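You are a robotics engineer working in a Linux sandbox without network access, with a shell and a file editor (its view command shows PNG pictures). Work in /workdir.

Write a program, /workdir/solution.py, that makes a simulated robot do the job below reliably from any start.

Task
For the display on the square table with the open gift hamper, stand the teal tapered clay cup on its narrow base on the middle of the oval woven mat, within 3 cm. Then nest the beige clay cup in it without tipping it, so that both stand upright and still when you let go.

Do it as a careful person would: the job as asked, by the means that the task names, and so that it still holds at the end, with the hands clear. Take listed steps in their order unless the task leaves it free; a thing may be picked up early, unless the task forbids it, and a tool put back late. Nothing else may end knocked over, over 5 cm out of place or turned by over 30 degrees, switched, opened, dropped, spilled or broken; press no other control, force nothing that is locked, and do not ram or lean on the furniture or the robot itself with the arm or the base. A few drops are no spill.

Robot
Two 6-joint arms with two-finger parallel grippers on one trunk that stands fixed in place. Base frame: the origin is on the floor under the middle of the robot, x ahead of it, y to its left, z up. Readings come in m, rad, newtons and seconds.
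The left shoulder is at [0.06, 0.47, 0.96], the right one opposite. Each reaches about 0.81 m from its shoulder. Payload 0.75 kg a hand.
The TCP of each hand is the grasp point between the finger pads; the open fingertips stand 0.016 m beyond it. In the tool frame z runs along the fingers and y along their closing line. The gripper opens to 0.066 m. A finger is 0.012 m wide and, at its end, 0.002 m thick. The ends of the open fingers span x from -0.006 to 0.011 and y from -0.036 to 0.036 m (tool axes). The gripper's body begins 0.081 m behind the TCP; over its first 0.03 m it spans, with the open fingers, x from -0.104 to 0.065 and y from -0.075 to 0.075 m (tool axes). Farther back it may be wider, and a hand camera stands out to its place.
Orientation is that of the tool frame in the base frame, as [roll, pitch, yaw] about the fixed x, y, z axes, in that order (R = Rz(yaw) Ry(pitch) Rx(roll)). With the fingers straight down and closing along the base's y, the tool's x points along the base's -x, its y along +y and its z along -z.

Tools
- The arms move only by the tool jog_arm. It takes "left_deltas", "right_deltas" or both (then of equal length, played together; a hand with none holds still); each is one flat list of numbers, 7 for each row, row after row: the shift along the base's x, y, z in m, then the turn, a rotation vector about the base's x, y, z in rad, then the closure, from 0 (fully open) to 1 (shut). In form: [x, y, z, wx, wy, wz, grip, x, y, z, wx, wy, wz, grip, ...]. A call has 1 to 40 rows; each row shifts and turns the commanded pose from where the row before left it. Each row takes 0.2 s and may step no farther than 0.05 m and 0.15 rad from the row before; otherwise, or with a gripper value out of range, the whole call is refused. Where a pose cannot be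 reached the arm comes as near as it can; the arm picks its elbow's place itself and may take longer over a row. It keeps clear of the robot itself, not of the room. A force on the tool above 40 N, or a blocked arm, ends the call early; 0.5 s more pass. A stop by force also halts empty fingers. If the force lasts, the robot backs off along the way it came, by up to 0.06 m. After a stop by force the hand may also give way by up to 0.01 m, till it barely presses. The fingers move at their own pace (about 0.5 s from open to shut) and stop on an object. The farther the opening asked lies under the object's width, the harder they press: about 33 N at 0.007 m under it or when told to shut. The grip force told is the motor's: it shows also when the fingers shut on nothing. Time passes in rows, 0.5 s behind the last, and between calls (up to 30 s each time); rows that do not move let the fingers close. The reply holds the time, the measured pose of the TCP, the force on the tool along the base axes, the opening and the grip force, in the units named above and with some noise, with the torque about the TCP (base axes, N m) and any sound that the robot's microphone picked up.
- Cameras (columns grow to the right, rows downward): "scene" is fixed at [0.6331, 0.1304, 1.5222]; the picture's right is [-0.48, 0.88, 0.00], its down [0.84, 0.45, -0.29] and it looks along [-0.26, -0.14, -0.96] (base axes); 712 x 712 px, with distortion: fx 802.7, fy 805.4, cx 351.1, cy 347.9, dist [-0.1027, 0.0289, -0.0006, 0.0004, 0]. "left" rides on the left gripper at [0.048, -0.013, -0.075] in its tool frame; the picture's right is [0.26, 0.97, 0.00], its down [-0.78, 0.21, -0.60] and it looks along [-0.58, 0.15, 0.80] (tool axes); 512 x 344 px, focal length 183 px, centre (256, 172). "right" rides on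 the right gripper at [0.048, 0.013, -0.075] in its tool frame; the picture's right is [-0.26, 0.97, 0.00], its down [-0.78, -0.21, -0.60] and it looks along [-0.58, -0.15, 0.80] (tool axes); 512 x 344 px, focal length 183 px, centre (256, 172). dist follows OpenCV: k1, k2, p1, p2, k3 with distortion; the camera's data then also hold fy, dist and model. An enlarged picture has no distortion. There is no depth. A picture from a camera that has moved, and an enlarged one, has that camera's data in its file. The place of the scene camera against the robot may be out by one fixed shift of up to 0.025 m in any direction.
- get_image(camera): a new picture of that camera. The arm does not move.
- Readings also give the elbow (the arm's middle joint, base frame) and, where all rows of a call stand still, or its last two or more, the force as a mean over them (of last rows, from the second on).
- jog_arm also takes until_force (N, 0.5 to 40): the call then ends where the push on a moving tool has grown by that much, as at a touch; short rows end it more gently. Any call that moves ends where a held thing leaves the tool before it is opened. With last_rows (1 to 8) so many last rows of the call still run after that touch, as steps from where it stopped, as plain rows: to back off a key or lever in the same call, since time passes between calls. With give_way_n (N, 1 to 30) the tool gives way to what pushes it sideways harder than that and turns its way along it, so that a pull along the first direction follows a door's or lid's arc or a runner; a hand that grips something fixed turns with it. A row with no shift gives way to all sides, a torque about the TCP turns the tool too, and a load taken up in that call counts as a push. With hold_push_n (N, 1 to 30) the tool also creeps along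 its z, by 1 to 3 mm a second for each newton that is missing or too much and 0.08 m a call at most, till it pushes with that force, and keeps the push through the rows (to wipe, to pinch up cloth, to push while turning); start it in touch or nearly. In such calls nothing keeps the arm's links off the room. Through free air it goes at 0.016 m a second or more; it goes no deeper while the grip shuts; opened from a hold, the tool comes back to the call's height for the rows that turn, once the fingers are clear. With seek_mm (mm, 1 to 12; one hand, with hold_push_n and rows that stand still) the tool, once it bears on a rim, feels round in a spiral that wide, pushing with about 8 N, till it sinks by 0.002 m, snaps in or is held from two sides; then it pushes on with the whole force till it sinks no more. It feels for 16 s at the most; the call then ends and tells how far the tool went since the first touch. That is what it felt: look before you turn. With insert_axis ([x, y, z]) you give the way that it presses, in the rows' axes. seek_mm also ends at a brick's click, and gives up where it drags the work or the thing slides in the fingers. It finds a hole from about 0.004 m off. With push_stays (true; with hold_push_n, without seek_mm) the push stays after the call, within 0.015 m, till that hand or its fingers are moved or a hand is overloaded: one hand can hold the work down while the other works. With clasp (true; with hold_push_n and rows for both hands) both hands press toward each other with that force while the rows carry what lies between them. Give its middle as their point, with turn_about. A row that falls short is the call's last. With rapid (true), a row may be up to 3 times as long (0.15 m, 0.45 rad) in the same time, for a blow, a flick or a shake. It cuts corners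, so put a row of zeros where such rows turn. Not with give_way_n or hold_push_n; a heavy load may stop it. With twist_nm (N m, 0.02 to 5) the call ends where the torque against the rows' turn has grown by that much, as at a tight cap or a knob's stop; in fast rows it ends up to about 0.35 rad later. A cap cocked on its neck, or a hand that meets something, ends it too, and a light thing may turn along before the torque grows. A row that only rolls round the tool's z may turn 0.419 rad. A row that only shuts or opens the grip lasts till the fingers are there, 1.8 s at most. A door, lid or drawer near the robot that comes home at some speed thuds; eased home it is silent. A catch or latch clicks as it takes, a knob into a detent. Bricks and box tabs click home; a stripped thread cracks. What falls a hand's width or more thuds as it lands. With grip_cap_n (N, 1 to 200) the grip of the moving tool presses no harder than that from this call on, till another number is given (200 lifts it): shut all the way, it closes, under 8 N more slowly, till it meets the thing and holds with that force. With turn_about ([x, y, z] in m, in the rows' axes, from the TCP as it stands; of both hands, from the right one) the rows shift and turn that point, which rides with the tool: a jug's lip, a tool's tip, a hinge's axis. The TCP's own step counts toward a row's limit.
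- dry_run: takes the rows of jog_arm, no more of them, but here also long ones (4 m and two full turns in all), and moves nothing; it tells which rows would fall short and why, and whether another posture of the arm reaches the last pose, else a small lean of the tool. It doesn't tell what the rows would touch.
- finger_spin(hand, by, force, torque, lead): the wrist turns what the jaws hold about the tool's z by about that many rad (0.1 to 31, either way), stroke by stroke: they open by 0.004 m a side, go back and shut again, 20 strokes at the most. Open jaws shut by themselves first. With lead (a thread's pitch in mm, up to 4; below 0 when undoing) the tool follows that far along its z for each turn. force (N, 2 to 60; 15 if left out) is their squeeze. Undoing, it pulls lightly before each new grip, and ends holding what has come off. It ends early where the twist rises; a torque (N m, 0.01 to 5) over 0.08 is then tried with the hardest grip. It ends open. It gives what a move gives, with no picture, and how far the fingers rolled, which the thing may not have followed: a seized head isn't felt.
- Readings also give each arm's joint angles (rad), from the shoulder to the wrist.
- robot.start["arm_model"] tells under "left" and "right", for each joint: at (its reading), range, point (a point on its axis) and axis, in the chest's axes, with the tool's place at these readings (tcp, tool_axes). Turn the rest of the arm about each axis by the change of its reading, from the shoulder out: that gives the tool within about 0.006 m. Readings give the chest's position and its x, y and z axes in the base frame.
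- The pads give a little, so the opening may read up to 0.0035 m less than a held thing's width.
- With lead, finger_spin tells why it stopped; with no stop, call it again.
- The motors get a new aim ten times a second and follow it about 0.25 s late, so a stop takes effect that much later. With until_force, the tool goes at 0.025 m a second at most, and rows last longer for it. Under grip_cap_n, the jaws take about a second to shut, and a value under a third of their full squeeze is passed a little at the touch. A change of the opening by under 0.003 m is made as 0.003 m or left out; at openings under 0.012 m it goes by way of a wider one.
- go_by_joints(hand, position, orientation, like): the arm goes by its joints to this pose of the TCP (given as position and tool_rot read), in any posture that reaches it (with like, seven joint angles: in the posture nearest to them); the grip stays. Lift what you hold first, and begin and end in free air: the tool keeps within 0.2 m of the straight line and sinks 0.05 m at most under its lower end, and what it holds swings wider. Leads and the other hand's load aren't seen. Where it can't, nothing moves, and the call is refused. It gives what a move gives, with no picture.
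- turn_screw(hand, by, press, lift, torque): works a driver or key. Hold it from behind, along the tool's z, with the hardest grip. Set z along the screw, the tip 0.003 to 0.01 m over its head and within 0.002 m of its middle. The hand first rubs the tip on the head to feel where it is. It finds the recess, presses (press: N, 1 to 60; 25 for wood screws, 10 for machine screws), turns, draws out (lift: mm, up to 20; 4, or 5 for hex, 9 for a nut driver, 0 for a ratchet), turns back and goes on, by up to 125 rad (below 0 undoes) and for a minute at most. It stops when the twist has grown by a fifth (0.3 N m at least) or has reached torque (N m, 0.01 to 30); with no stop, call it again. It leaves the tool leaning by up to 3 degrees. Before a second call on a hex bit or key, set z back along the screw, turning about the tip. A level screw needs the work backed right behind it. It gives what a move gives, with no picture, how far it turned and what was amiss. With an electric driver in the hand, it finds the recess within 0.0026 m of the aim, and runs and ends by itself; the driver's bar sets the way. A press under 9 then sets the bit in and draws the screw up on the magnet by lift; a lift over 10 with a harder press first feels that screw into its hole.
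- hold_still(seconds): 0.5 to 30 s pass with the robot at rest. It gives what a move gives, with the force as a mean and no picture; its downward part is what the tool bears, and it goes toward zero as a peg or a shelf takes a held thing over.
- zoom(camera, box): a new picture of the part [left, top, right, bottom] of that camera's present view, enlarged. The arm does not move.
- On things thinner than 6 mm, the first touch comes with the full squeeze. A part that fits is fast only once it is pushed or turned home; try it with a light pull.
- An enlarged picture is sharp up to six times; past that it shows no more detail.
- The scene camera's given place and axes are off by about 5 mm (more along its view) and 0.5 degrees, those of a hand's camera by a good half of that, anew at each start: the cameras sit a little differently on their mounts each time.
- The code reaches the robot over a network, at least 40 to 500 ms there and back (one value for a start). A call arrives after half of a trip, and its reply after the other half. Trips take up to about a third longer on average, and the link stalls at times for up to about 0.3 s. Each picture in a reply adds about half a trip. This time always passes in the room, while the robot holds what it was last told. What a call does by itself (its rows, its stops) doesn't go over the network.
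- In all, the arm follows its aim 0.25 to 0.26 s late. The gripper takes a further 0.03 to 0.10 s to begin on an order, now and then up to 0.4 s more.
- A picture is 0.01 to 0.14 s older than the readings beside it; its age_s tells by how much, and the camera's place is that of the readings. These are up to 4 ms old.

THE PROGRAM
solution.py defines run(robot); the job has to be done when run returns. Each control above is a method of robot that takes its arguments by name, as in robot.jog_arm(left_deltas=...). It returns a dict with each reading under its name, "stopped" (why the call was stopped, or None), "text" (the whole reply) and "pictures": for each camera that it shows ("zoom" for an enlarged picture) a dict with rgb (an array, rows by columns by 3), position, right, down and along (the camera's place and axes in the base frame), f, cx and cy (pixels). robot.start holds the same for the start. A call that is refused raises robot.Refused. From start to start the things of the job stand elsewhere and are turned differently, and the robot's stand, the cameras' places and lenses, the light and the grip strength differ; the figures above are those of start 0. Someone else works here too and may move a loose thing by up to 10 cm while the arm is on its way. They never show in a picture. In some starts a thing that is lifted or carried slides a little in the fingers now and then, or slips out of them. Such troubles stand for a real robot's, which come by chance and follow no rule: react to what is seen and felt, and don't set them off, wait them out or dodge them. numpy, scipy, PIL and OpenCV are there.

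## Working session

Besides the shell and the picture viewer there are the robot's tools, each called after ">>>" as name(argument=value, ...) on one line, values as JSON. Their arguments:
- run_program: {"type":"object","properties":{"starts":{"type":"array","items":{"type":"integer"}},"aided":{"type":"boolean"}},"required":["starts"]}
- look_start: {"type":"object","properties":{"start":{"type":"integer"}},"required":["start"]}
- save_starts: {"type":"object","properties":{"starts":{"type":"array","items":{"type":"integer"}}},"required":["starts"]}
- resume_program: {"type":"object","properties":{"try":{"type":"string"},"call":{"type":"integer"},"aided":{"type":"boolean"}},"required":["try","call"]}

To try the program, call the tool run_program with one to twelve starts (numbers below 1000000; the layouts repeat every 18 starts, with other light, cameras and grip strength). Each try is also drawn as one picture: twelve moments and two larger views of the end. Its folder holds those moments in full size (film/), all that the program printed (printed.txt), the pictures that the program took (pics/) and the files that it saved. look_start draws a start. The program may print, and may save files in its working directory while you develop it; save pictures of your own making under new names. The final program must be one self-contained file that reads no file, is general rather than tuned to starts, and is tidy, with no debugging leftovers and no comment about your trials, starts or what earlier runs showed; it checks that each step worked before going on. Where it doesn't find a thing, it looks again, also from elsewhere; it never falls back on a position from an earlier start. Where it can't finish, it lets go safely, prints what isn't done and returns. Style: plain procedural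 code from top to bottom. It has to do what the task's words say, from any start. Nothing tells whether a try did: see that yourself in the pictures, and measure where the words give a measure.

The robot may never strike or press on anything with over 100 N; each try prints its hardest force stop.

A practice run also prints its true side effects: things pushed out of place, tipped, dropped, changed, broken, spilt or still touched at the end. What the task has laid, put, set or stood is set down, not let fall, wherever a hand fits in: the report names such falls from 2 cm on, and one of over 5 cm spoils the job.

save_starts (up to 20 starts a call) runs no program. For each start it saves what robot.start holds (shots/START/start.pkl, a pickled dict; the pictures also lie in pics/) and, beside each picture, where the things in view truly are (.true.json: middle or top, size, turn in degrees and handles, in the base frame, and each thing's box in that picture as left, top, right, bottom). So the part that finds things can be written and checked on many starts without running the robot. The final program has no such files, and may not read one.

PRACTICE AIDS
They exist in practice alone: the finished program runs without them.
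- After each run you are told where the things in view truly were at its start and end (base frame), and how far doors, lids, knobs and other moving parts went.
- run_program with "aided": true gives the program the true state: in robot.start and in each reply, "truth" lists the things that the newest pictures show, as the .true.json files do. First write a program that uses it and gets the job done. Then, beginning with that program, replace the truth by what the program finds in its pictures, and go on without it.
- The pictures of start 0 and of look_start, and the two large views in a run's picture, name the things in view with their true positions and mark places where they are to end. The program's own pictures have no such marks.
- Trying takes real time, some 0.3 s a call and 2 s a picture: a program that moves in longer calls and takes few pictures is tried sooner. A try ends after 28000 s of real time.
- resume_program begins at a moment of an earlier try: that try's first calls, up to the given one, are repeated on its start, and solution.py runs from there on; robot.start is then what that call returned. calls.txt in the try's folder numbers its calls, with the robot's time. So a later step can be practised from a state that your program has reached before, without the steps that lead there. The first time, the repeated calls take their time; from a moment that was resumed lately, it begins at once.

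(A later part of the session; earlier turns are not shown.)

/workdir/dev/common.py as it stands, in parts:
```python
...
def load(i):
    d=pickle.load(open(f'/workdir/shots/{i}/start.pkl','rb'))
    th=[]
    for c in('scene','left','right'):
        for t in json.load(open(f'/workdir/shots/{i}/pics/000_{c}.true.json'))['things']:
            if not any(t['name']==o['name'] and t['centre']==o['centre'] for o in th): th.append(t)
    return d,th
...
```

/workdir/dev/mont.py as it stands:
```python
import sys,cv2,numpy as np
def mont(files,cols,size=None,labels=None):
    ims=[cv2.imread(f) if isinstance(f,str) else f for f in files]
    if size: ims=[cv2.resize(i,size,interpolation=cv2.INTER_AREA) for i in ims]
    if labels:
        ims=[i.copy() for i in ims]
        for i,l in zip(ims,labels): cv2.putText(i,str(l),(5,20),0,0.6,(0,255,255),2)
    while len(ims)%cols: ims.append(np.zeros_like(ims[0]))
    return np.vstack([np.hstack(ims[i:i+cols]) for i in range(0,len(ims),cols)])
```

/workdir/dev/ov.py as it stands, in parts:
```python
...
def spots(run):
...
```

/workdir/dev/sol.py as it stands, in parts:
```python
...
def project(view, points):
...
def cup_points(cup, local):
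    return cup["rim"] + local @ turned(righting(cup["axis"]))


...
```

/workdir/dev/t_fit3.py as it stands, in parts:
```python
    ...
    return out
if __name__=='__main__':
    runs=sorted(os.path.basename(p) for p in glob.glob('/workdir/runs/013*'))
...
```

```bash
cd /workdir && awk '/^#19[0-9] /,/^#28[0-9] /' runs/014_start13/log.txt | grep -v "look turn" | head -125 | cut -c1-200
```

```text
#190 288.1s l 5 rows d=[   1.   -3. -133.] -> [0.409, 0.0614, 0.8362] err [ 3. -2.  5.] deg [-1. -1. -0.] F [3.6, -1.2, 5.3] w 0.0437/0N 
#191 get_image left [0.439, 0.064, 0.667] t0 y-147 [0.44, 0.063, 0.712] t7 y89
    spot beige standing rim [0.4418 0.0691 0.7543] moved [-4.1  0.3  3.8] tilt [-4.8 -3.5] val 0.86 seen 1.00 sharp 1.31 tint 0.82
#192 290.6s l 2 rows d=[  1.   8. -29.] -> [0.4081, 0.0691, 0.8084] err [-2. -0.  1.] deg [-0. -0. -0.] F [0.8, -0.9, 6.6] w 0.0437/0N 
#193 get_image left [0.439, 0.064, 0.667] t0 y-147 [0.44, 0.063, 0.712] t7 y89
    spot beige standing rim [0.4392 0.0708 0.7559] moved [-2.6  1.7  1.5] tilt [-5.8 -4. ] val 0.88 seen 0.92 sharp 1.39 tint 0.82
#194 292.8s l 2 rows d=[ -0.   2. -24.] -> [0.407, 0.0711, 0.7846] err [-1.  0. -0.] deg [0. 0. 0.] F [-1.4, 0.1, 5.4] w 0.0437/0N 
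#195 get_image left [0.439, 0.064, 0.667] t0 y-147 [0.44, 0.063, 0.712] t7 y89
    spot beige standing rim [0.439  0.0709 0.7548] moved [-0.2  0.1 -1.1] tilt [-5.6 -3.4] val 0.73 seen 0.82 sharp 1.26 tint 0.76
#196 295.1s l 3 rows d=[  1.  -0. -30.] -> [0.4101, 0.0717, 0.7539] err [ 2.  1. -1.] deg [-0. -0. -0.] F [2.9, -2.1, 5.3] w 0.0437/0N 
#197 296.2s l 1 rows d=[-2. -1.  0.] -> [0.4071, 0.0711, 0.7527] err [-1.  0. -1.] deg [-0.  0.  0.] F [-0.4, 0.6, 4.1] w 0.0437/0N 
#198 get_image left [0.439, 0.064, 0.667] t0 y-147 [0.44, 0.063, 0.712] t7 y89
    spot beige standing rim [0.4403 0.0728 0.7543] moved [ 1.3  1.9 -0.5] tilt [-5.2 -3.2] val 0.76 seen 0.73 sharp 1.24 tint 0.61
  ** beige:l14
#199 298.1s l 1 rows d=[ 2.  2. -3.] -> [0.407, 0.0713, 0.7507] err [-2. -1.  1.] deg [-0. -0. -0.] F [2.5, -3.7, 5.4] w 0.0437/0N 
#200 299.1s l 1 rows d=[ 2.  1. -1.] -> [0.407, 0.0747, 0.7469] err [-2.  2. -2.] deg [ 0.  0. -0.] F [-8.5, 8.1, 4.4] w 0.0437/0N 
#201 300.1s l 1 rows d=[ 2. -2.  0.] -> [0.4084, 0.0735, 0.7459] err [-1.  1. -1.] deg [ 0.  0. -0.] F [-11.7, 10.1, 5.5] w 0.0437/0N 
#202 301.5s l 2 rows d=[0. 0. 0.] -> [0.4113, 0.0732, 0.7467] err [ 3. -0.  1.] deg [-0. -0. -0.] F [-4.2, 3.8, 5.7] w 0.0034/33N 
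#203 302.9s l 2 rows d=[-1.  1. 29.] -> [0.4061, 0.0797, 0.76] err [ -5.   6. -16.] deg [1. 1. 0.] F [-6.3, 6.9, -3.9] w 0.0031/34N 
#204 304.1s l 2 rows d=[ 5. -6. 16.] -> [0.4073, 0.0753, 0.7651] err [ -3.   1. -11.] deg [1. 1. 0.] F [-1.2, 0.7, -8.6] w 0.0031/33N 
#205 305.2s l 1 rows d=[ 3. -1. 11.] -> [0.4119, 0.0715, 0.7784] err [ 1. -3.  3.] deg [-0. -0.  0.] F [10.9, -12.8, -8.9] w 0.0031/32N 
#206 get_image left [0.43, 0.081, 0.669] t5 y-129 [0.44, 0.074, 0.743] t3 y107
    spot beige held rim [0.4409 0.0762 0.7769] moved [-0.6  5.9 -4.3] tilt [-0.6  1.5] val 0.40 seen 0.48 sharp 0.77 tint 0.80
#207 307.8s l 4 rows d=[-2.  1.  1.] -> [0.4121, 0.0717, 0.7807] err [ 2. -1.  2.] deg [-1.  0. -0.] F [12.6, -14.0, -9.3] w 0.0031/33N 
#208 get_image left [0.431, 0.079, 0.67] t8 y-129 [0.441, 0.069, 0.744] t3 y95
    spot beige held rim [0.4423 0.0731 0.7848] moved [-1.3  3.3  4.8] tilt [-1.5  0.4] val 0.66 seen 0.50 sharp 0.99 tint 0.63
#209 310.5s l 4 rows d=[ 0. -1. -7.] -> [0.4132, 0.07, 0.7863] err [ 1. -1. 12.] deg [-1. -1. -0.] F [-8.4, 8.0, -0.7] w 0.0031/33N 
#210 311.7s l 2 rows d=[ -1.   1. -12.] -> [0.4146, 0.0683, 0.7854] err [ 2. -3. 12.] deg [-1. -1. -0.] F [-9.1, 8.9, 6.5] w 0.0031/32N 
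#211 312.9s l 2 rows d=[ -2.   3. -12.] -> [0.4156, 0.066, 0.784] err [ 3. -5. 10.] deg [-1. -1. -0.] F [-8.2, 7.8, 11.8] w 0.0031/33N 
#212 313.9s l 1 rows d=[ -3.   5. -10.] -> [0.4153, 0.0658, 0.7825] err [ 3. -5.  9.] deg [-1. -1. -0.] F [-3.8, 2.0, 14.3] w 0.0034/33N 
#213 314.9s l 1 rows d=[-3.  5. -9.] -> [0.4057, 0.0785, 0.7541] err [ -6.   8. -20.] deg [2. 2. 0.] F [-2.8, 0.8, 3.3] w 0.0031/33N 
#214 get_image left [0.431, 0.078, 0.669] t4 y-128 [0.435, 0.073, 0.717] t3 y89
    spot beige held rim [0.4367 0.0772 0.7587] moved [-0.4  0.7  0.5] tilt [-1.   0.8] val 0.66 seen 0.50 sharp 1.03 tint 0.65
#215 317.4s l 2 rows d=[0. 0. 0.] -> [0.4059, 0.0792, 0.7536] err [ 0.  1. -0.] deg [ 0.  0. -0.] F [-4.8, 3.8, 3.8] w 0.0301/0N 
#216 319.0s l 4 rows d=[-0. -1. 50.] -> [0.3995, 0.0851, 0.7813] err [ -6.   7. -23.] deg [2. 2. 0.] F [-1.8, 0.4, -8.0] w 0.0301/0N 
#217 320.2s l 2 rows d=[ 6. -7. 23.] -> [0.4072, 0.0781, 0.8031] err [ 2. -0. -1.] deg [0. 0. 0.] F [-1.3, 0.7, -8.9] w 0.0301/0N 
#218 321.6s l 2 rows d=[0. 0. 0.] -> [0.4076, 0.0771, 0.8043] err [ 0. -1.  1.] deg [-0. -0. -0.] F [4.5, -5.9, -6.7] w 0.0440/0N 
#219 325.8s l 17 rows d=[-271.  107.  177.] -> [0.1442, 0.179, 0.9949] err [ 8. -5. 14.] deg [ 0. -2. -0.] F [1.1, -1.6, -7.6] w 0.0440/0N 
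#220 get_image scene [0.43, 0.079, 0.667] t0 y-127 [0.43, 0.079, 0.704] t5 y88
#221 zoom scene [0.43, 0.079, 0.667] t0 y-127 [0.43, 0.079, 0.704] t5 y88
    spot beige mapping rim [0.4346 0.0853 0.7469] moved [-11.7   7.4  30.9] tilt [-0.4  1.5] val 0.74 seen 1.00 sharp 1.15 tint 0.97
#222 zoom scene [0.43, 0.079, 0.667] t0 y-127 [0.43, 0.079, 0.704] t5 y88
  ** #222 no-teal-mapping
#223 zoom scene [0.43, 0.079, 0.667] t0 y-127 [0.43, 0.079, 0.704] t5 y88
  ** #223 no-teal-mapping
  ** S
    survey {'hamper': [0.681, 0.032, -1.78], 'carton': [0.551, -0.183, 0.652], 'holder': [0.384, -0.037, 0.0], 'mat': [0.439, 0.06, 0.796]} {'beige': [0.435, 0.085, 0.746], 'teal': [0.435, 0.085, 0.70
    plan beige ('cost 3.67', 'right', (-1.0), array([35., 60.]), 'turn 30', [[0.435, 0.085, 0.852], [0.469, -0.027, 0.852], [0.456, -0.144, 0.852]])
#224 336.0s r 15 rows d=[249. 262.  16.] -> [0.3853, 0.0764, 0.9868] err [-2. -1. -2.] deg [-1. -0.  0.] F [-9.1, -14.2, -1.0] w 0.0440/0N 
#225 get_image right [0.43, 0.079, 0.667] t0 y-127 [0.43, 0.079, 0.704] t5 y88
    plan beige ('cost 3.28', 'right', (-1.0), array([35., 54.]), 'turn 36', [[0.435, 0.085, 0.852], [0.469, -0.027, 0.852], [0.456, -0.144, 0.852]])
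#226 339.4s r 5 rows d=[ 0. -2.  2.] -> [0.3879, 0.0741, 0.9879] err [ 2. -1. -0.] deg [ 1.  0. -0.] F [-5.7, -12.6, -1.0] w 0.0440/0N 
#227 get_image right [0.43, 0.079, 0.667] t0 y-127 [0.43, 0.079, 0.704] t5 y88
    plan beige ('cost 3.26', 'right', (-1.0), array([35., 54.]), 'turn 36', [[0.435, 0.085, 0.852], [0.469, -0.027, 0.852], [0.456, -0.144, 0.852]])
#228 343.1s r 6 rows d=[  11.   25. -158.] -> [0.3972, 0.0952, 0.8277] err [-2. -4. -2.] deg [-1.  0. -0.] F [-9.7, -19.8, 3.5] w 0.0440/0N 
#229 get_image right [0.43, 0.079, 0.667] t0 y-127 [0.43, 0.079, 0.704] t5 y88
    spot beige standing rim [0.4399 0.0898 0.7422] moved [ 5.1  4.6 -4.3] tilt [-0.9 -0.6] val 0.96 seen 1.00 sharp 1.34 tint 0.68
#230 345.4s r 2 rows d=[  8.   5. -33.] -> [0.4017, 0.1017, 0.7956] err [-3.  1.  1.] deg [-0. -0.  0.] F [-12.2, -20.1, 5.3] w 0.0440/0N 
#231 get_image right [0.43, 0.079, 0.667] t0 y-127 [0.43, 0.079, 0.704] t5 y88
    spot beige standing rim [0.4374 0.087  0.7438] moved [-2.5 -2.8  1.6] tilt [-0.8  0.2] val 0.86 seen 1.00 sharp 1.24 tint 0.54
#232 347.6s r 2 rows d=[  1.  -4. -23.] -> [0.4046, 0.1011, 0.778] err [2. 4. 6.] deg [ 1. -0.  0.] F [1.3, 3.2, 5.6] w 0.0440/0N 
#233 348.8s r 1 rows d=[-2. -4. -6.] -> [0.405, 0.0967, 0.7724] err [ 3. -1.  0.] deg [ 0. -0. -1.] F [2.3, 3.5, 4.9] w 0.0440/0N 
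#234 get_image right [0.43, 0.079, 0.667] t0 y-127 [0.43, 0.079, 0.704] t5 y88
    spot beige standing rim [0.4386 0.087  0.7427] moved [ 1.2 -0.  -1.1] tilt [-0.8 -0.4] val 0.55 seen 0.88 sharp 1.00 tint 0.55
#235 351.2s r 3 rows d=[ -1.   1. -30.] -> [0.4013, 0.0947, 0.7384] err [-2. -3. -4.] deg [-0.  0.  0.] F [-5.8, -11.0, 6.5] w 0.0440/0N 
#236 352.3s r 1 rows d=[2. 3. 0.] -> [0.4036, 0.0968, 0.737] err [-0. -1. -1.] deg [-0.  0.  0.] F [-8.1, -19.4, 7.2] w 0.0440/0N 
#237 get_image right [0.43, 0.079, 0.667] t0 y-127 [0.43, 0.079, 0.704] t5 y88
    spot beige standing rim [0.4516 0.1041 0.734 ] moved [13.  17.1 -8.7] tilt [-0.4 -0.4] val 0.39 seen 0.54 sharp 1.07 tint 0.75
  ** beige:r35 lost
#238 354.9s r 4 rows d=[ 0.  0. 50.] -> [0.4021, 0.0935, 0.7577] err [ -2.  -3. -29.] deg [-2.  0. -0.] F [8.8, 16.1, -11.3] w 0.0440/0N 
#239 356.1s r 2 rows d=[ 2.  3. 29.] -> [0.4025, 0.0991, 0.7878] err [-1.  2.  1.] deg [-0.  0.  0.] F [10.4, 20.3, -9.2] w 0.0440/0N 
#240 357.3s r 2 rows d=[0. 0. 0.] -> [0.4021, 0.0987, 0.7875] err [-0. -0. -0.] deg [ 0.  0. -0.] F [11.0, 23.4, -9.5] w 0.0440/0N 
#241 362.3s r 21 rows d=[-266. -283.  193.] -> [0.143, -0.1785, 1.0056] err [ 7.  6. 25.] deg [ 1. -0. -1.] F [1.5, 1.5, -8.3] w 0.0440/0N 
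#242 get_image scene [0.43, 0.079, 0.667] t0 y-127 [0.43, 0.079, 0.704] t5 y88
#243 zoom scene [0.43, 0.079, 0.667] t0 y-127 [0.43, 0.079, 0.704] t5 y88
    spot beige mapping rim [0.4345 0.0851 0.7468] moved [-11.8   4.3  30.8] tilt [0.2 1.3] val 0.74 seen 1.00 sharp 1.16 tint 0.97
#244 zoom scene [0.43, 0.079, 0.667] t0 y-127 [0.43, 0.079, 0.704] t5 y88
  ** #244 no-teal-mapping
#245 zoom scene [0.43, 0.079, 0.667] t0 y-127 [0.43, 0.079, 0.704] t5 y88
  ** #245 no-teal-mapping
  ** S
    survey {'hamper': [0.681, 0.032, -1.781], 'carton': [0.551, -0.183, 0.651], 'holder': [0.384, -0.037, 0.0], 'mat': [0.439, 0.06, 0.793]} {'beige': [0.435, 0.085, 0.746], 'teal': [0.435, 0.085, 0.7
    plan beige ('cost 3.32', 'right', (-1.0), array([35., 54.]), 'turn 36', [[0.435, 0.085, 0.852], [0.468, -0.027, 0.852], [0.456, -0.144, 0.852]])
#246 372.8s r 16 rows d=[245. 252. -17.] -> [0.3824, 0.0733, 0.9914] err [-5. -0.  3.] deg [ 0. -0.  1.] F [-10.3, -18.4, -2.3] w 0.0440/0N 
#247 get_image right [0.43, 0.079, 0.667] t0 y-127 [0.43, 0.079, 0.704] t5 y88
    plan beige ('cost 3.30', 'right', (-1.0), array([35., 54.]), 'turn 36', [[0.435, 0.085, 0.852], [0.468, -0.027, 0.852], [0.456, -0.144, 0.852]])
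#248 376.4s r 6 rows d=[  14.   20. -161.] -> [0.3957, 0.0907, 0.8323] err [-1. -3.  2.] deg [ 0. -0. -0.] F [-7.6, -13.9, 4.6] w 0.0440/0N 
#249 get_image right [0.43, 0.079, 0.667] t0 y-127 [0.43, 0.079, 0.704] t5 y88
    spot beige standing rim [0.4345 0.0842 0.7479] moved [-0.1 -0.8  1.4] tilt [-0.5  0.3] val 0.90 seen 0.90 sharp 1.36 tint 0.54
#250 378.7s r 2 rows d=[  6.   6. -36.] -> [0.4022, 0.0954, 0.7947] err [ 0. -1. -1.] deg [-0.  0. -0.] F [-10.7, -19.5, 5.4] w 0.0440/0N 
#251 get_image right [0.43, 0.079, 0.667] t0 y-127 [0.43, 0.079, 0.704] t5 y88
    spot beige standing rim [0.4344 0.0844 0.7469] moved [-0.1  0.2 -0.9] tilt [-0.7 -0.1] val 0.84 seen 1.00 sharp 1.26 tint 0.57
#252 380.9s r 2 rows d=[ -0.   1. -24.] -> [0.4035, 0.0962, 0.7714] err [ 2. -0.  0.] deg [-0.  0. -0.] F [-9.5, -18.6, 6.3] w 0.0440/0N 
#253 get_image right [0.43, 0.079, 0.667] t0 y-127 [0.43, 0.079, 0.704] t5 y88
    spot beige standing rim [0.4369 0.0851 0.7471] moved [2.4 0.7 0.2] tilt [-0.7 -0.5] val 0.58 seen 0.87 sharp 1.03 tint 0.60
#254 383.2s r 3 rows d=[  1.   1. -29.] -> [0.404, 0.0969, 0.7423] err [-0. -0.  0.] deg [ 0. -0.  0.] F [-9.3, -18.7, 8.3] w 0.0440/0N 
#255 get_image right [0.43, 0.079, 0.667] t0 y-127 [0.43, 0.079, 0.704] t5 y88
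    spot beige standing rim [0.442  0.0914 0.7438] moved [ 5.2  6.3 -3.3] tilt [-0.5  0.3] val 0.47 seen 0.67 sharp 0.95 tint 0.74
  ** beige:r35
#256 385.3s r 2 rows d=[ 5.  7. -8.] -> [0.41, 0.1034, 0.7343] err [ 1. -0.  0.] deg [ 0. -0. -0.] F [-11.6, -22.4, 8.4] w 0.0440/0N 
#257 386.7s r 2 rows d=[0. 0. 0.] -> [0.4108, 0.1042, 0.7353] err [1. 1. 1.] deg [-0. -0. -0.] F [-10.8, -22.0, 7.4] w 0.0074/33N 
#258 388.7s r 6 rows d=[ -0.  -0. 106.] -> [0.4066, 0.0995, 0.8047] err [ -4.  -5. -37.] deg [-2.  2. -0.] F [11.7, 22.8, -11.0] w 0.0068/33N 
#259 390.3s r 4 rows d=[ 4.  5. 37.] -> [0.4103, 0.1057, 0.8378] err [-0.  2. -3.] deg [-1.  0.  0.] F [-0.7, -0.5, -10.0] w 0.0068/33N 
#260 get_image right [0.447, 0.147, 0.658] t76 y-156 [0.435, 0.089, 0.804] t2 y99
    spot beige held rim [0.4385 0.0937 0.8481] moved [-3.1  0.8 -1.1] tilt [ 1.7 -0.7] val 0.43 seen 0.42 sharp 1.01 tint 0.80
#261 393.6s r 8 rows d=[  24. -132.    4.] -> [0.4362, -0.0202, 0.8605] err [ 2.  6. 19.] deg [2. 2. 0.] F [14.3, 15.5, -6.9] w 0.0068/33N 
#262 394.9s r 2 rows d=[ -2.  -6. -19.] -> [0.4338, -0.0303, 0.8447] err [-0. -4.  3.] deg [0. 0. 0.] F [13.7, 12.4, -5.5] w 0.0068/33N 
#263 get_image right [0.447, 0.147, 0.658] t76 y-156 [0.462, -0.035, 0.807] t1 y125
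    spot beige held rim [ 0.4674 -0.0321  0.8558] moved [-0.3 -0.1  0.1] tilt [-0.2 -1. ] val 0.59 seen 0.43 sharp 1.22 tint 0.59
#264 398.3s r 8 rows d=[ -12. -120.   -3.] -> [0.421, -0.1459, 0.8449] err [-0.  4.  3.] deg [1. 0. 0.] F [13.9, 10.0, -9.2] w 0.0068/33N 
#265 399.3s r 1 rows d=[ 0. -4. -3.] -> [0.4195, -0.1505, 0.8427] err [-2. -1.  1.] deg [0. 0. 0.] F [14.9, 7.8, -6.8] w 0.0068/33N 
#266 get_image right [0.447, 0.147, 0.658] t76 y-156 [0.447, -0.147, 0.803] t3 y139
    spot beige held rim [ 0.446  -0.1494  0.8523] moved [-0.6 -0.5  0.5] tilt [-0.1  1.9] val 0.68 seen 0.41 sharp 1.28 tint 0.50
#267 403.5s r 12 rows d=[  11.    5. -134.] -> [0.4298, -0.1482, 0.7251] err [-0. -3. 17.] deg [ 1. -1. -0.] F [-9.6, -6.5, 8.5] w 0.0068/33N 
#268 404.8s r 2 rows d=[  0.   3. -17.] -> [0.4312, -0.1448, 0.7093] err [1. 0. 1.] deg [ 0. -1. -0.] F [-9.6, -6.6, 7.4] w 0.0068/33N 
#269 405.8s r 1 rows d=[ -1.  -0. -10.] -> [0.4306, -0.1452, 0.6992] err [ 0. -0. -0.] deg [-0. -0.  0.] F [-11.0, -6.7, 8.4] w 0.0068/33N 
#270 407.8s r 36 rows d=[  0.   0. -43.] -> [0.4322, -0.1435, 0.6987] err [ 2.  2. 43.] deg [ 0. -0.  0.] F [5.9, 3.7, -2.8] w 0.0068/33N stopped in row 6 (right hand): the force on the tool changed b
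#271 get_image right [0.447, 0.147, 0.658] t76 y-156 [0.46, -0.137, 0.662] t2 y140
    SETDOWN aim [ 0.4565 -0.1444  0.701 ] high 8.5
  ** d+9
#272 409.6s r 2 rows d=[0. 0. 0.] -> [0.4312, -0.1445, 0.6981] err [-1. -1. -1.] deg [-0.  1. -0.] F [3.2, 1.5, -2.9] w 0.0298/0N 
#273 411.2s r 4 rows d=[ 1.  1. 51.] -> [0.4287, -0.1455, 0.737] err [ -3.  -2. -12.] deg [-1.  1. -0.] F [9.8, 6.5, -11.9] w 0.0298/0N 
#274 412.2s r 1 rows d=[ 3.  2. 12.] -> [0.4315, -0.1446, 0.7468] err [-1. -1. -2.] deg [-0.  0.  0.] F [6.2, 4.4, -11.3] w 0.0298/0N 
#275 413.6s r 2 rows d=[0. 0. 0.] -> [0.4316, -0.1443, 0.7482] err [0. 0. 1.] deg [ 0. -0.  0.] F [9.6, 6.5, -10.1] w 0.0437/0N 
#276 418.2s r 19 rows d=[-295.  -40.  233.] -> [0.1427, -0.1809, 0.9908] err [ 6.  3. 10.] deg [-1. -1.  1.] F [1.3, 1.9, -8.7] w 0.0437/0N 
```

```bash
cd /workdir/dev && cat > t_cyc.py <<'E'
from ov import *
import glob,os
np.set_printoptions(suppress=True,precision=1,linewidth=200)
def cups(r):
    T=[t for t in r.get('truth') or [] if t['name']=='clay cup']
    return sorted(T,key=lambda t:t['centre'][2]) if len(T)==2 else None
for run in sys.argv[1:]:
    L=pickle.load(open(f'/workdir/runs/{run}/log.pkl','rb')); ref=None; last=None; out=''
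    for n,name,k,r in L:
        if name=='get_image':
            c=cups(r)
            if not c: continue
            t,b=c; near=np.linalg.norm(np.array(t['centre'][:2])-b['centre'][:2])<0.025
            if not near: continue
            key=(t['centre'],t['yaw'],b['centre'],b['yaw'])
            if key==last: continue
            last=key
            if ref is None: ref=(np.array(t['centre']),t['yaw'],b['yaw'])
            dt=1000*(np.array(t['centre'])-ref[0]); db=1000*(np.array(b['centre'])-t['centre'])
            out+=' | %s%d T%.0f,%.0f,%.0f t%d y%.0f B%.0f,%.0f,%.0f t%d y%.0f'%(k['camera'][0],n,*dt,t['tilt'],t['yaw']-ref[1],*db,b['tilt'],b['yaw']-ref[2])
            if k['camera']=='scene': print(run,out); out=''
E
python t_cyc.py 014_start2 014_start7 014_start12 014_start13 014_start16 | sed 's/014_start//'
```

```text
2  | r69 T0,0,0 t0 y0 B2,18,115 t9 y0 | r72 T0,0,0 t0 y0 B-13,0,109 t2 y0 | r77 T0,0,0 t0 y0 B-1,1,73 t2 y-1 | r83 T0,0,0 t0 y-1 B-1,0,48 t1 y-1 | s89 T0,0,0 t0 y-1 B0,0,44 t0 y0
2  | l116 T0,2,0 t0 y-2 B4,-4,74 t4 y3 | l121 T0,2,0 t0 y-2 B-1,-4,71 t2 y14 | l124 T0,2,0 t0 y-2 B3,-5,68 t1 y20 | l128 T1,1,0 t0 y-2 B0,-4,62 t1 y20 | l132 T2,0,1 t2 y-2 B1,-2,44 t2 y20 | s138 T1,1,0 t0 y-2 B0,-1,44 t4 y20
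2  | l169 T2,4,0 t0 y4 B1,1,73 t3 y27 | l172 T2,4,0 t0 y4 B-1,-5,75 t2 y38 | l174 T2,4,0 t0 y4 B4,-4,70 t2 y44 | l178 T2,4,1 t0 y4 B1,-5,58 t2 y44 | l182 T4,1,2 t5 y3 B2,-4,41 t2 y43 | s188 T3,3,0 t0 y3 B0,0,42 t7 y43
2  | l218 T4,8,0 t0 y10 B0,4,70 t2 y57 | l220 T4,8,0 t0 y10 B2,-4,77 t3 y69 | l224 T4,6,1 t2 y10 B3,-7,65 t2 y77 | l226 T4,6,1 t2 y10 B2,-4,57 t1 y77 | l229 T10,0,1 t1 y10 B1,-2,44 t3 y78 | s235 T10,0,0 t0 y10 B0,0,45 t4 y78
2  | l262 T4,8,1 t1 y12 B6,-6,71 t3 y84 | l268 T6,5,0 t0 y10 B0,-5,62 t6 y95 | l272 T6,5,0 t0 y10 B5,-5,66 t2 y101 | l275 T8,4,1 t3 y10 B5,-5,59 t1 y101 | l280 T10,1,2 t6 y13 B4,-3,41 t4 y101 | s286 T9,0,0 t0 y18 B0,0,37 t5 y101
2  | l312 T2,3,24 t7 y28 B5,1,36 t3 y111 | l318 T-4,0,1 t2 y27 B10,-3,69 t2 y111 | l320 T-2,0,2 t4 y27 B11,-1,65 t2 y111 | l322 T-1,1,2 t5 y27 B10,1,59 t1 y110 | l327 T5,-2,2 t7 y28 B6,-1,38 t2 y111 | s333 T1,-1,0 t0 y28 B1,-1,38 t8 y111
2  | l364 T3,2,0 t0 y41 B0,-1,67 t4 y123 | l366 T3,2,0 t0 y41 B-3,-2,66 t2 y124 | l370 T3,2,0 t0 y41 B-2,-6,68 t2 y123 | l372 T3,2,0 t0 y41 B-1,-5,63 t2 y123 | l376 T2,0,1 t2 y41 B0,-2,36 t2 y124 | s382 T3,1,0 t0 y40 B0,0,36 t4 y124
7  | r82 T0,0,0 t0 y0 B4,-1,100 t0 y0 | r91 T0,0,0 t0 y0 B-1,1,72 t1 y1 | r94 T1,0,1 t1 y0 B1,0,44 t2 y0 | s101 T0,0,0 t0 y-1 B0,0,44 t1 y-1
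7  | l126 T5,0,0 t0 y-8 B3,-3,75 t4 y-6 | l131 T5,0,0 t0 y-8 B0,-2,73 t2 y-20 | l133 T5,0,0 t0 y-8 B-2,-3,71 t2 y-26 | l135 T5,0,0 t0 y-8 B-5,-1,62 t2 y-26 | l141 T7,-3,1 t1 y-6 B-1,-1,41 t3 y-27 | s147 T3,2,0 t0 y-5 B0,0,35 t1 y-31
12  | r66 T0,0,0 t0 y0 B2,-2,105 t0 y0 | r67 T0,0,0 t0 y0 B2,-2,106 t0 y0 | r74 T0,0,0 t0 y0 B0,-2,69 t0 y-1 | r79 T0,0,0 t0 y0 B-1,0,46 t1 y-1 | s86 T0,0,0 t0 y0 B0,0,43 t1 y-2
12  | l116 T3,3,0 t0 y16 B0,-2,75 t6 y3 | l120 T3,3,0 t0 y16 B0,-3,71 t2 y-9 | l122 T3,3,0 t0 y16 B-2,-2,67 t1 y-15 | l125 T3,3,0 t0 y16 B0,-3,60 t2 y-15 | l128 T5,0,0 t0 y17 B0,0,45 t2 y-15 | l161 T7,3,0 t0 y21 B0,1,72 t4 y-5 | l165 T7,3,0 t0 y21 B-1,-8,75 t4 y7 | l167 T7,3,0 t0 y21 B2,-6,71 t2 y13 | l169 T7,2,1 t2 y21 B3,-7,60 t2 y13 | l175 T8,-1,2 t4 y21 B0,-4,36 t3 y12 | s181 T7,2,0 t0 y21 B1,-1,37 t6 y12
12  | l210 T15,4,1 t1 y31 B-6,5,61 t6 y22 | l214 T15,4,0 t0 y31 B-6,-2,65 t3 y21 | l216 T14,3,1 t3 y31 B-8,-1,58 t1 y21 | l218 T14,3,1 t1 y31 B-6,-2,57 t2 y21 | l222 T12,2,2 t4 y30 B-3,-2,36 t2 y21 | s228 T15,3,0 t0 y30 B0,0,37 t4 y21
13  | r70 T0,0,0 t0 y0 B1,-1,105 t3 y0 | r74 T1,0,0 t0 y0 B-17,-14,103 t1 y2 | r79 T1,0,0 t0 y0 B-1,-1,72 t1 y2 | r83 T1,1,1 t1 y-1 B-1,0,44 t1 y2 | s89 T1,0,0 t0 y-1 B0,0,45 t1 y2
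13  | l115 T-1,2,0 t0 y-1 B0,0,70 t4 y12 | l120 T-1,2,0 t0 y-1 B4,-4,74 t2 y-1 | l122 T-1,2,0 t0 y-1 B-1,-2,70 t1 y-8 | l124 T-1,2,0 t0 y-1 B2,-3,62 t2 y-7 | l127 T3,-2,1 t2 y-1 B1,-1,44 t2 y-7 | s133 T2,-1,0 t0 y-1 B1,-1,45 t4 y-7
13  | l156 T4,4,0 t0 y14 B1,0,71 t2 y-3 | l159 T4,4,0 t0 y14 B3,-5,77 t2 y10 | l164 T4,4,0 t0 y14 B3,-8,75 t1 y16 | l167 T5,2,1 t2 y14 B3,-6,62 t2 y16 | l170 T6,-1,2 t5 y14 B2,-3,44 t2 y15 | s176 T5,2,0 t0 y14 B1,-1,45 t7 y15
13  | l206 T-4,19,2 t5 y32 B10,-7,74 t3 y33 | l208 T-3,17,3 t8 y32 B10,-10,74 t3 y21 | l214 T-3,16,2 t4 y33 B4,-5,48 t3 y15 | s220 T-4,17,0 t0 y34 B0,0,37 t5 y14
16  | r66 T0,0,0 t0 y0 B-2,-9,97 t1 y0 | r67 T0,0,0 t0 y0 B-1,-9,97 t1 y0 | r77 T1,1,1 t2 y0 B3,1,51 t5 y1 | r84 T3,4,2 t4 y0 B2,3,44 t3 y1 | s91 T1,1,0 t0 y-1 B1,1,45 t6 y1
16  | l120 T-3,5,0 t0 y-5 B3,-5,69 t4 y-3 | l122 T-3,5,0 t0 y-5 B4,-2,73 t2 y-14 | l127 T-3,5,0 t0 y-5 B4,2,67 t1 y-20 | l129 T-3,5,0 t0 y-5 B5,0,57 t1 y-21 | l133 T3,2,1 t3 y-3 B2,-1,37 t2 y-20 | s139 T0,2,0 t0 y-4 B1,0,37 t5 y-20
```

```bash
cd /workdir/dev && cat t_harm.py t_rim.py; ls -la ../view | head -40; ls ../runs/014_start14/pics | tail -30 | tr '\n' ' '
```

```text
from t_cal3 import *
X=samples(['011_start1','011_start3','008_start6'])
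ims=[]
for x in X:
    if not x['truth']: continue
    v=S.prepare(x['p']); v['free']=x['free']
    c=S.fit_cup(v,x['colour'],conv(x['cup']),.005,.03)
    T=[t for t in x['truth'] if t['name']=='clay cup']
    if not T: continue
    t=min(T,key=lambda t:np.linalg.norm(np.array(t['centre'])+[0,0,.04]-c['rim']))
    # unwrap rim zone
    ang=np.radians(np.arange(0,360,1.)); R=np.arange(.030,.043,.0001)
    P=np.stack([R[:,None]*np.cos(ang),R[:,None]*np.sin(ang),np.zeros((len(R),360))-.0006],-1)
    px=S.project(v,S.cup_points(c,P))
    im=np.stack([S.sample(x['p']['rgb'][...,k].astype(np.float32),px) for k in(2,1,0)],-1).astype(np.uint8)
    im=cv2.resize(im,None,fx=3,fy=1,interpolation=cv2.INTER_CUBIC)
    for k in range(20): cv2.line(im,(int(3*((t['yaw']+18*k)%360)),0),(int(3*((t['yaw']+18*k)%360)),10),(0,0,255) if k%2==0 else (255,0,0),1)
    cv2.putText(im,'%s %d d=%.0f'%(x['run'],x['n'],1000*np.linalg.norm(c['rim']-v['position'])),(2,125),0,.4,(255,255,255)); ims.append(im)
print(len(ims))
cv2.imwrite('/workdir/view/z.png',np.vstack([ims[i] for i in (0,2,3,5,12,15,-22)]))
from common import *
import sol as S
np.set_printoptions(suppress=True,linewidth=200,precision=2)
ims=[]
for run in sys.argv[1:]:
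    L=pickle.load(open(f'/workdir/runs/{run}/log.pkl','rb'))
    for j,(n,name,k,r) in enumerate(L):
        if name=='zoom' and L[j+1][1]=='spot' and L[j+1][3]:
            c=L[j+1][3]; col=L[j+1][2]['colour']
            t=min([t for t in r['truth'] if t['name']=='clay cup'],key=lambda t:np.linalg.norm(np.array(t['centre'][:2])-c['rim'][:2])-0.2*t['centre'][2]*(col=='beige'))
            p=r['pictures']['zoom']
            z=t['centre'][2]+.0405; m=S.on_plane(p,S.project(p,c['rim']),z)[0]
            A=np.radians(np.arange(0,360,0.5)+t['yaw']); R=np.arange(.030,.044,.0001)
            P=m+R[:,None,None]*np.stack([np.cos(A),np.sin(A),0*A],-1)
            u=S.project(p,P).astype(np.float32); im=cv2.remap(p['rgb'],u[...,0],u[...,1],cv2.INTER_LINEAR)
            ims.append(im[::-1,:,::-1].copy()); cv2.putText(ims[-1],f'{run} {n} {col}',(2,12),0,.4,(255,255,255))
cv2.imwrite('/workdir/view/z.png',np.hstack([np.vstack(ims[:6]),np.vstack(ims[6:12])]))
total 24404
drwxr-xr-x  2 agent agent    4096 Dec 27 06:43 .
drwxr-xr-x 11 agent agent    4096 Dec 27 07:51 ..
-rw-r--r--  1 agent agent 2825133 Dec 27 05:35 a.png
-rw-r--r--  1 agent agent 3339301 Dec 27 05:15 b.png
-rw-r--r--  1 agent agent 2877148 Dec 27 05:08 c.png
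-rw-r--r--  1 agent agent 3651038 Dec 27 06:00 h.png
-rw-r--r--  1 agent agent 2999607 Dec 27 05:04 s0.png
-rw-r--r--  1 agent agent 3153852 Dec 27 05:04 s1.png
-rw-r--r--  1 agent agent 3176094 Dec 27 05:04 s2.png
-rw-r--r--  1 agent agent 2943111 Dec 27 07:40 z.png
083_right.json 083_right.png 085_right.json 085_right.png 091_right.json 091_right.png 094_right.json 094_right.png 097_right.json 097_right.png 098_right.json 098_right.png 101_right.json 101_right.png 108_right.json 108_right.png 112_right.json 112_right.png 119_scene.json 119_scene.png 120_zoom.json 120_zoom.png 121_zoom.json 121_zoom.png 122_zoom.json 122_zoom.png 125_left.json 125_left.png 126_zoom.json 126_zoom.png 
```

```bash
cd /workdir && python - <<'E'
import cv2,numpy as np
ims=[cv2.imread(f'runs/014_start14/pics/{n}_zoom.png') for n in('120','126')]
print([i.shape for i in ims])
cv2.imwrite('view/z.png',np.hstack([cv2.resize(i,(600,600)) for i in ims]))
E
```

```text
[(712, 712, 3), (344, 512, 3)]
```

View /workdir/view/z.png

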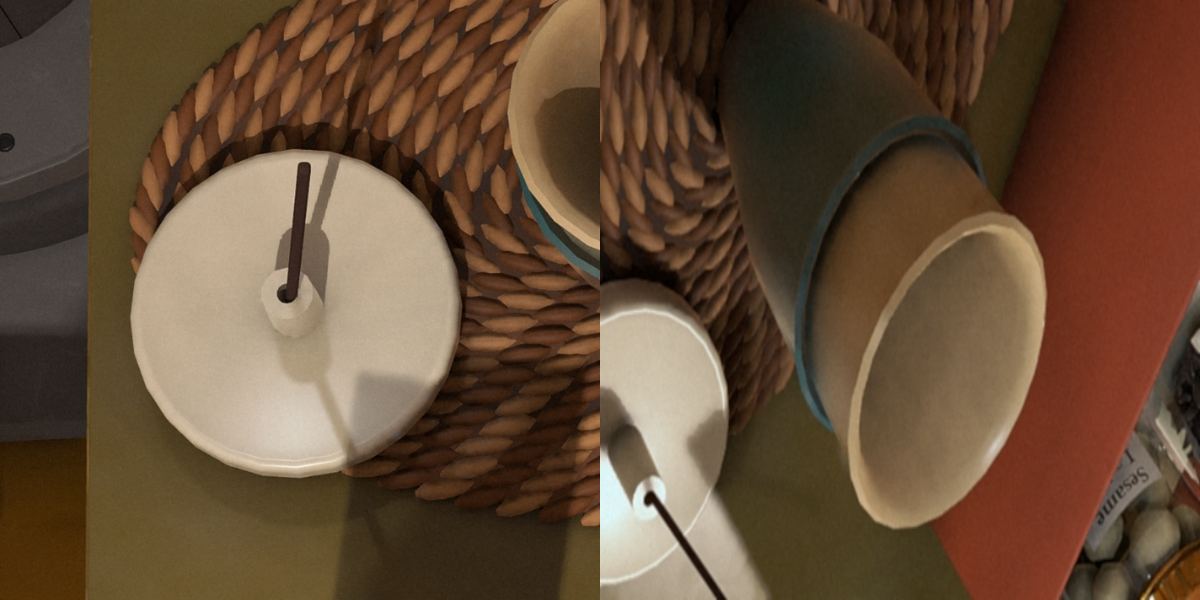

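```bash
cd /workdir/dev && cat > t_sig.py <<'E'
from common import *
import sol as S, glob, os
np.set_printoptions(suppress=True,linewidth=200,precision=3)
def samples():
    out=[]
    for run in sorted(os.path.basename(p) for p in glob.glob('/workdir/runs/01[34]*')):
        L=pickle.load(open(f'/workdir/runs/{run}/log.pkl','rb')); seen=set()
        for j,(n,name,k,r) in enumerate(L):
            if name=='zoom' and k['camera']=='scene' and L[j+1][1]=='spot' and L[j+1][3]:
                c=L[j+1][3]; col=L[j+1][2]['colour']
                t=min([t for t in r['truth'] if t['name']=='clay cup'],key=lambda t:np.linalg.norm(np.array(t['centre'][:2])-c['rim'][:2])-0.2*t['centre'][2]*(col=='beige'))
                key=(col,tuple(t['centre']),t['yaw'])
                if key in seen or t['tilt']>1: continue
                seen.add(key); out.append(dict(run=run,n=n,col=col,t=t,c=c,p=r['pictures']['zoom']))
    return out
def unwrap(x,N=720):
    p=x['p']; A=np.radians(np.arange(N)*360/N+x['t']['yaw']); R=np.arange(.032,.043,.0001)
    P=S.cup_points(x['c'],R[:,None,None]*np.stack([np.cos(A),np.sin(A),0*A],-1))
    u=S.project(p,P).astype(np.float32); return cv2.remap(p['rgb'],u[...,0],u[...,1],cv2.INTER_LINEAR),R
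if __name__=='__main__':
    X=samples(); pickle.dump(X,open('/tmp/sig.pkl','wb')); print(len(X),sum(x['col']=='teal' for x in X))
    ims=[]
    for col in('beige','teal'):
        col_ims=[]
        for x in [x for x in X if x['col']==col][::3][:9]:
            im=unwrap(x)[0][::-1,:,::-1].astype(np.float32); im=np.clip(im*200/np.percentile(im,98),0,255).astype(np.uint8).copy()
            cv2.putText(im,'%s %d %.0f'%(x['run'],x['n'],x['t']['yaw']),(2,12),0,.4,(255,255,255)); col_ims.append(im)
        ims.append(np.vstack(col_ims))
    cv2.imwrite('/workdir/view/z.png',np.hstack(ims))
E
python t_sig.py
```

```text
64 36
```

View /workdir/view/z.png

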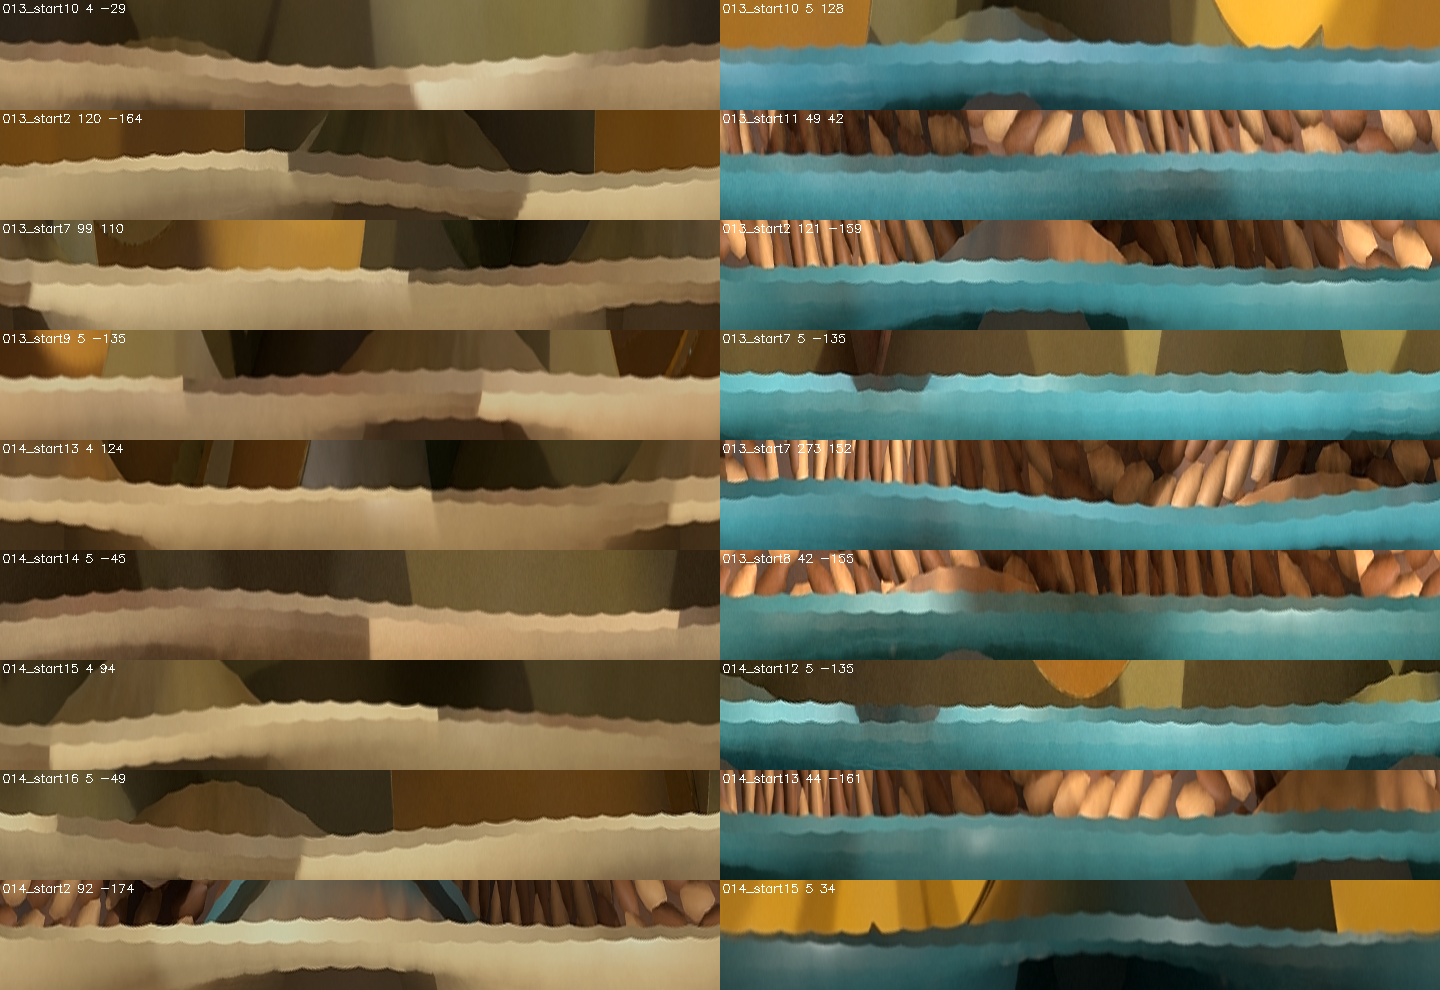

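```bash
cd /workdir/dev && cat > t_yaw.py <<'E'
from ov import *
import glob,os
np.set_printoptions(suppress=True,precision=1,linewidth=200)
for run in sorted(os.path.basename(p) for p in glob.glob('/workdir/runs/01[34]*')):
    o=''; prev=None
    for x in spots(run):
        k=x['a'][0]; held=k in(0.008,'held'); down=k in(0.007,'standing')
        if not(held or down): continue
        pos,ax=x['look']['pose']; c=x['cup'] or x['guess']
        T=min([t for t in x['truth'] if t['name']=='clay cup'],key=lambda t:np.linalg.norm(np.array(t['centre'])-(c['rim']-0.04*c['axis'])),default=None)
        if T is None: continue
        h=np.degrees(np.arctan2(ax[1,1],ax[0,1])); rel=(T['yaw']-h+18)%36-18
        if down: prev=(rel,x); continue
        if prev: o+='\n   %s%s tilt%3.0f before %3.0f ->'%(x['colour'][0],x['hand'][0],np.degrees(np.arccos(-ax[2,2])),prev[0]); prev=None
        o+=' %.0f/%.1f'%(rel,1000*x['look']['width'])
    print(run,o)
E
python t_yaw.py | cut -c1-110
cat > t_sig2.py <<'E'
from t_sig import *
X=pickle.load(open('/tmp/sig.pkl','rb')); o=[]
for x in X:
    im,R=unwrap(x); g=np.sqrt(im.astype(np.float32)); g=cv2.GaussianBlur(g,(0,0),1.5); e=np.linalg.norm(np.gradient(g,axis=0),axis=2)
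    A=np.radians(np.arange(720)/2)
    gr=np.gradient(g,axis=0); ga=np.gradient(g,axis=1)
    slope=-(gr*ga).sum(2).sum(0)/((gr*gr).sum(2).sum(0)+1e-3)
    F=np.fft.rfft(slope.clip(-1,1))/360
    o.append((abs(F[20]),np.median(abs(F[10:35])),np.degrees(np.angle(F[20]))/20,abs(F[10]),np.degrees(np.angle(F[10]))/10))
o=np.array(o); print('amp',np.percentile(o[:,0],[0,10,50]),'floor',np.median(o[:,1]),'phase mean/std',o[:,2].mean(),o[:,2].std(),'h10 coherent',abs(np.mean(o[:,3]*np.exp(1j*np.radians(10*o[:,4])))))
E
python t_sig2.py
```

```text
013_start10 
   tl tilt 28 before  -4 -> 3/5.7 4/5.7 4/5.7
   br tilt 14 before -11 -> -9/4.9 -9/4.9 -9/4.9 -9/4.9 -9/4.9 -9/4.9
013_start11 
   tl tilt 28 before   0 -> 0/6.2 -0/6.2 -0/6.2
   br tilt 28 before   6 -> 11/5.0 10/5.0 10/5.0 10/5.0 11/5.0 11/5.0
013_start2 
   tl tilt 12 before  14 -> 15/4.3 15/4.3 14/4.3
   br tilt 22 before   8 -> -1/6.5 -2/6.5 -2/6.5 -3/6.5 -1/6.5 -4/7.3 -1/6.7 -1/6.6 -0/6.5
   tl tilt 22 before   9 -> 8/5.6 7/5.6 8/5.6
   br tilt 35 before -14 -> 17/4.5 17/4.5 18/4.5 18/4.5 17/4.5 17/4.2 17/3.7 14/3.3 16/3.3
   br tilt 27 before   1 -> -3/5.7 -8/5.3 -11/5.3 -10/5.3 -8/5.3 -14/4.5
013_start7 
   tl tilt 21 before   3 -> 2/5.5 2/5.5 2/5.5
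   br tilt 22 before  -9 -> 13/4.4 13/4.4 10/4.4 10/4.4 9/4.4 9/4.6 11/4.4 10/4.4 11/4.4
   br tilt 26 before -10 -> 15/3.9 14/3.9 13/3.9 13/3.9 14/3.9 13/3.9
   bl tilt 21 before   7 -> -5/6.2 -5/6.2 -5/6.2 -5/6.2
   br tilt 26 before  10 -> 1/6.2 -1/6.2 -1/6.2
   tl tilt 21 before  14 -> -18/3.0 18/3.0 -18/3.0
   br tilt 22 before -13 -> 11/4.6 11/4.6 11/4.6 12/4.6 10/4.6 10/4.6
013_start8 
   tl tilt 28 before  -9 -> -12/5.0 -12/5.0 -11/5.0
   br tilt  8 before -12 -> 2/5.3 1/5.3 1/5.3 0/5.3 1/5.3 1/5.3
   bl tilt 20 before  13 -> 17/3.3 17/3.3 16/3.3 16/3.3
013_start9 
   tl tilt 28 before  -4 -> -3/6.5 -4/5.7 -3/5.7
   br tilt 28 before  -9 -> -16/3.4 -17/3.0 -18/3.0 -18/3.0 -17/3.0 -18/3.0
014_start12 
   tl tilt 19 before  15 -> 7/5.7 4/5.4 3/5.4
   br tilt  8 before   2 -> 17/3.3 18/3.3 17/3.3 17/3.3 17/3.3 17/3.3
   bl tilt 22 before  16 -> -15/3.9 -15/3.9 -15/3.9 -15/3.9
   bl tilt 22 before -10 -> 0/5.4 2/5.4 1/5.4 1/5.4
   bl tilt 21 before  12 -> -15/3.9 -15/3.9 -14/3.9 -15/3.9
014_start13 
   tl tilt 15 before   9 -> -17/3.4 -17/3.4 -17/3.4
   br tilt 28 before  16 -> 10/5.0 9/5.0 10/5.0 10/5.0 10/5.0 10/5.0
   bl tilt 14 before  11 -> -17/3.4 -17/3.1 -17/3.1 -17/3.1
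   bl tilt 15 before -18 -> -13/4.7 -12/4.7 -12/4.7 -12/4.7
   bl tilt 15 before  -2 -> 17/3.1 17/3.1 17/3.1
   br tilt 35 before  16 -> -9/6.8 -5/6.8 -6/6.8
014_start14 
   tl tilt 23 before -18 -> 14/3.6 15/3.6 15/3.6
   br tilt 22 before   8 -> 13/4.9 12/4.7 12/4.7 12/4.7 12/4.7 12/4.7
014_start15 
   tl tilt 15 before  16 -> 15/4.0 17/3.0
   tl tilt 22 before  10 -> 8/5.3 9/5.3 10/5.3
   br tilt 21 before  -3 -> 12/5.0 12/5.0 12/5.0 11/5.0 11/5.0 12/5.0
014_start16 
   tl tilt 28 before  15 -> -15/4.2 -16/3.7 -16/3.7
   br tilt 35 before -13 -> 10/5.1 18/3.2 -18/3.2 18/3.2 18/3.2 -17/3.0
   bl tilt 14 before -10 -> -14/5.0 -14/4.8 -13/4.8 -14/4.8
014_start17 
   tl tilt 29 before  -0 -> -2/7.6 -2/7.6 -2/7.6
   br tilt 35 before   9 -> 8/5.9
014_start2 
   tl tilt 14 before -14 -> -13/5.0 -13/5.0 -13/5.0
   br tilt 35 before   8 -> 10/5.4 17/3.4 17/3.4 16/3.4 16/3.4 16/3.3
   bl tilt 15 before -18 -> -16/4.2 -16/4.2 -16/4.2 -16/4.2
   bl tilt 15 before -10 -> -4/5.6 -4/5.6 -4/5.6 -4/5.6
   bl tilt 15 before  -0 -> 16/3.7 15/3.7 17/3.2 17/3.2
   bl tilt 14 before  12 -> 18/3.3 18/3.3 18/3.2 18/3.2
   bl tilt 14 before  -7 -> 3/5.4 3/5.4 3/5.4 3/5.4
   bl tilt 16 before   4 -> 15/3.9 16/3.9 15/3.9 15/3.9
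014_start7 
   tl tilt 15 before  15 -> 15/3.9 15/3.7 14/3.7
   br tilt 15 before   8 -> 17/3.5 16/3.5 17/3.5 17/3.5 17/3.5 17/3.5
   bl tilt 14 before  -9 -> -15/3.7 -16/3.7 -16/3.7 -16/3.7
amp [0.003 0.009 0.022] floor 0.031204047 phase mean/std -0.27827972 5.1417837 h10 coherent 0.0016425928
```

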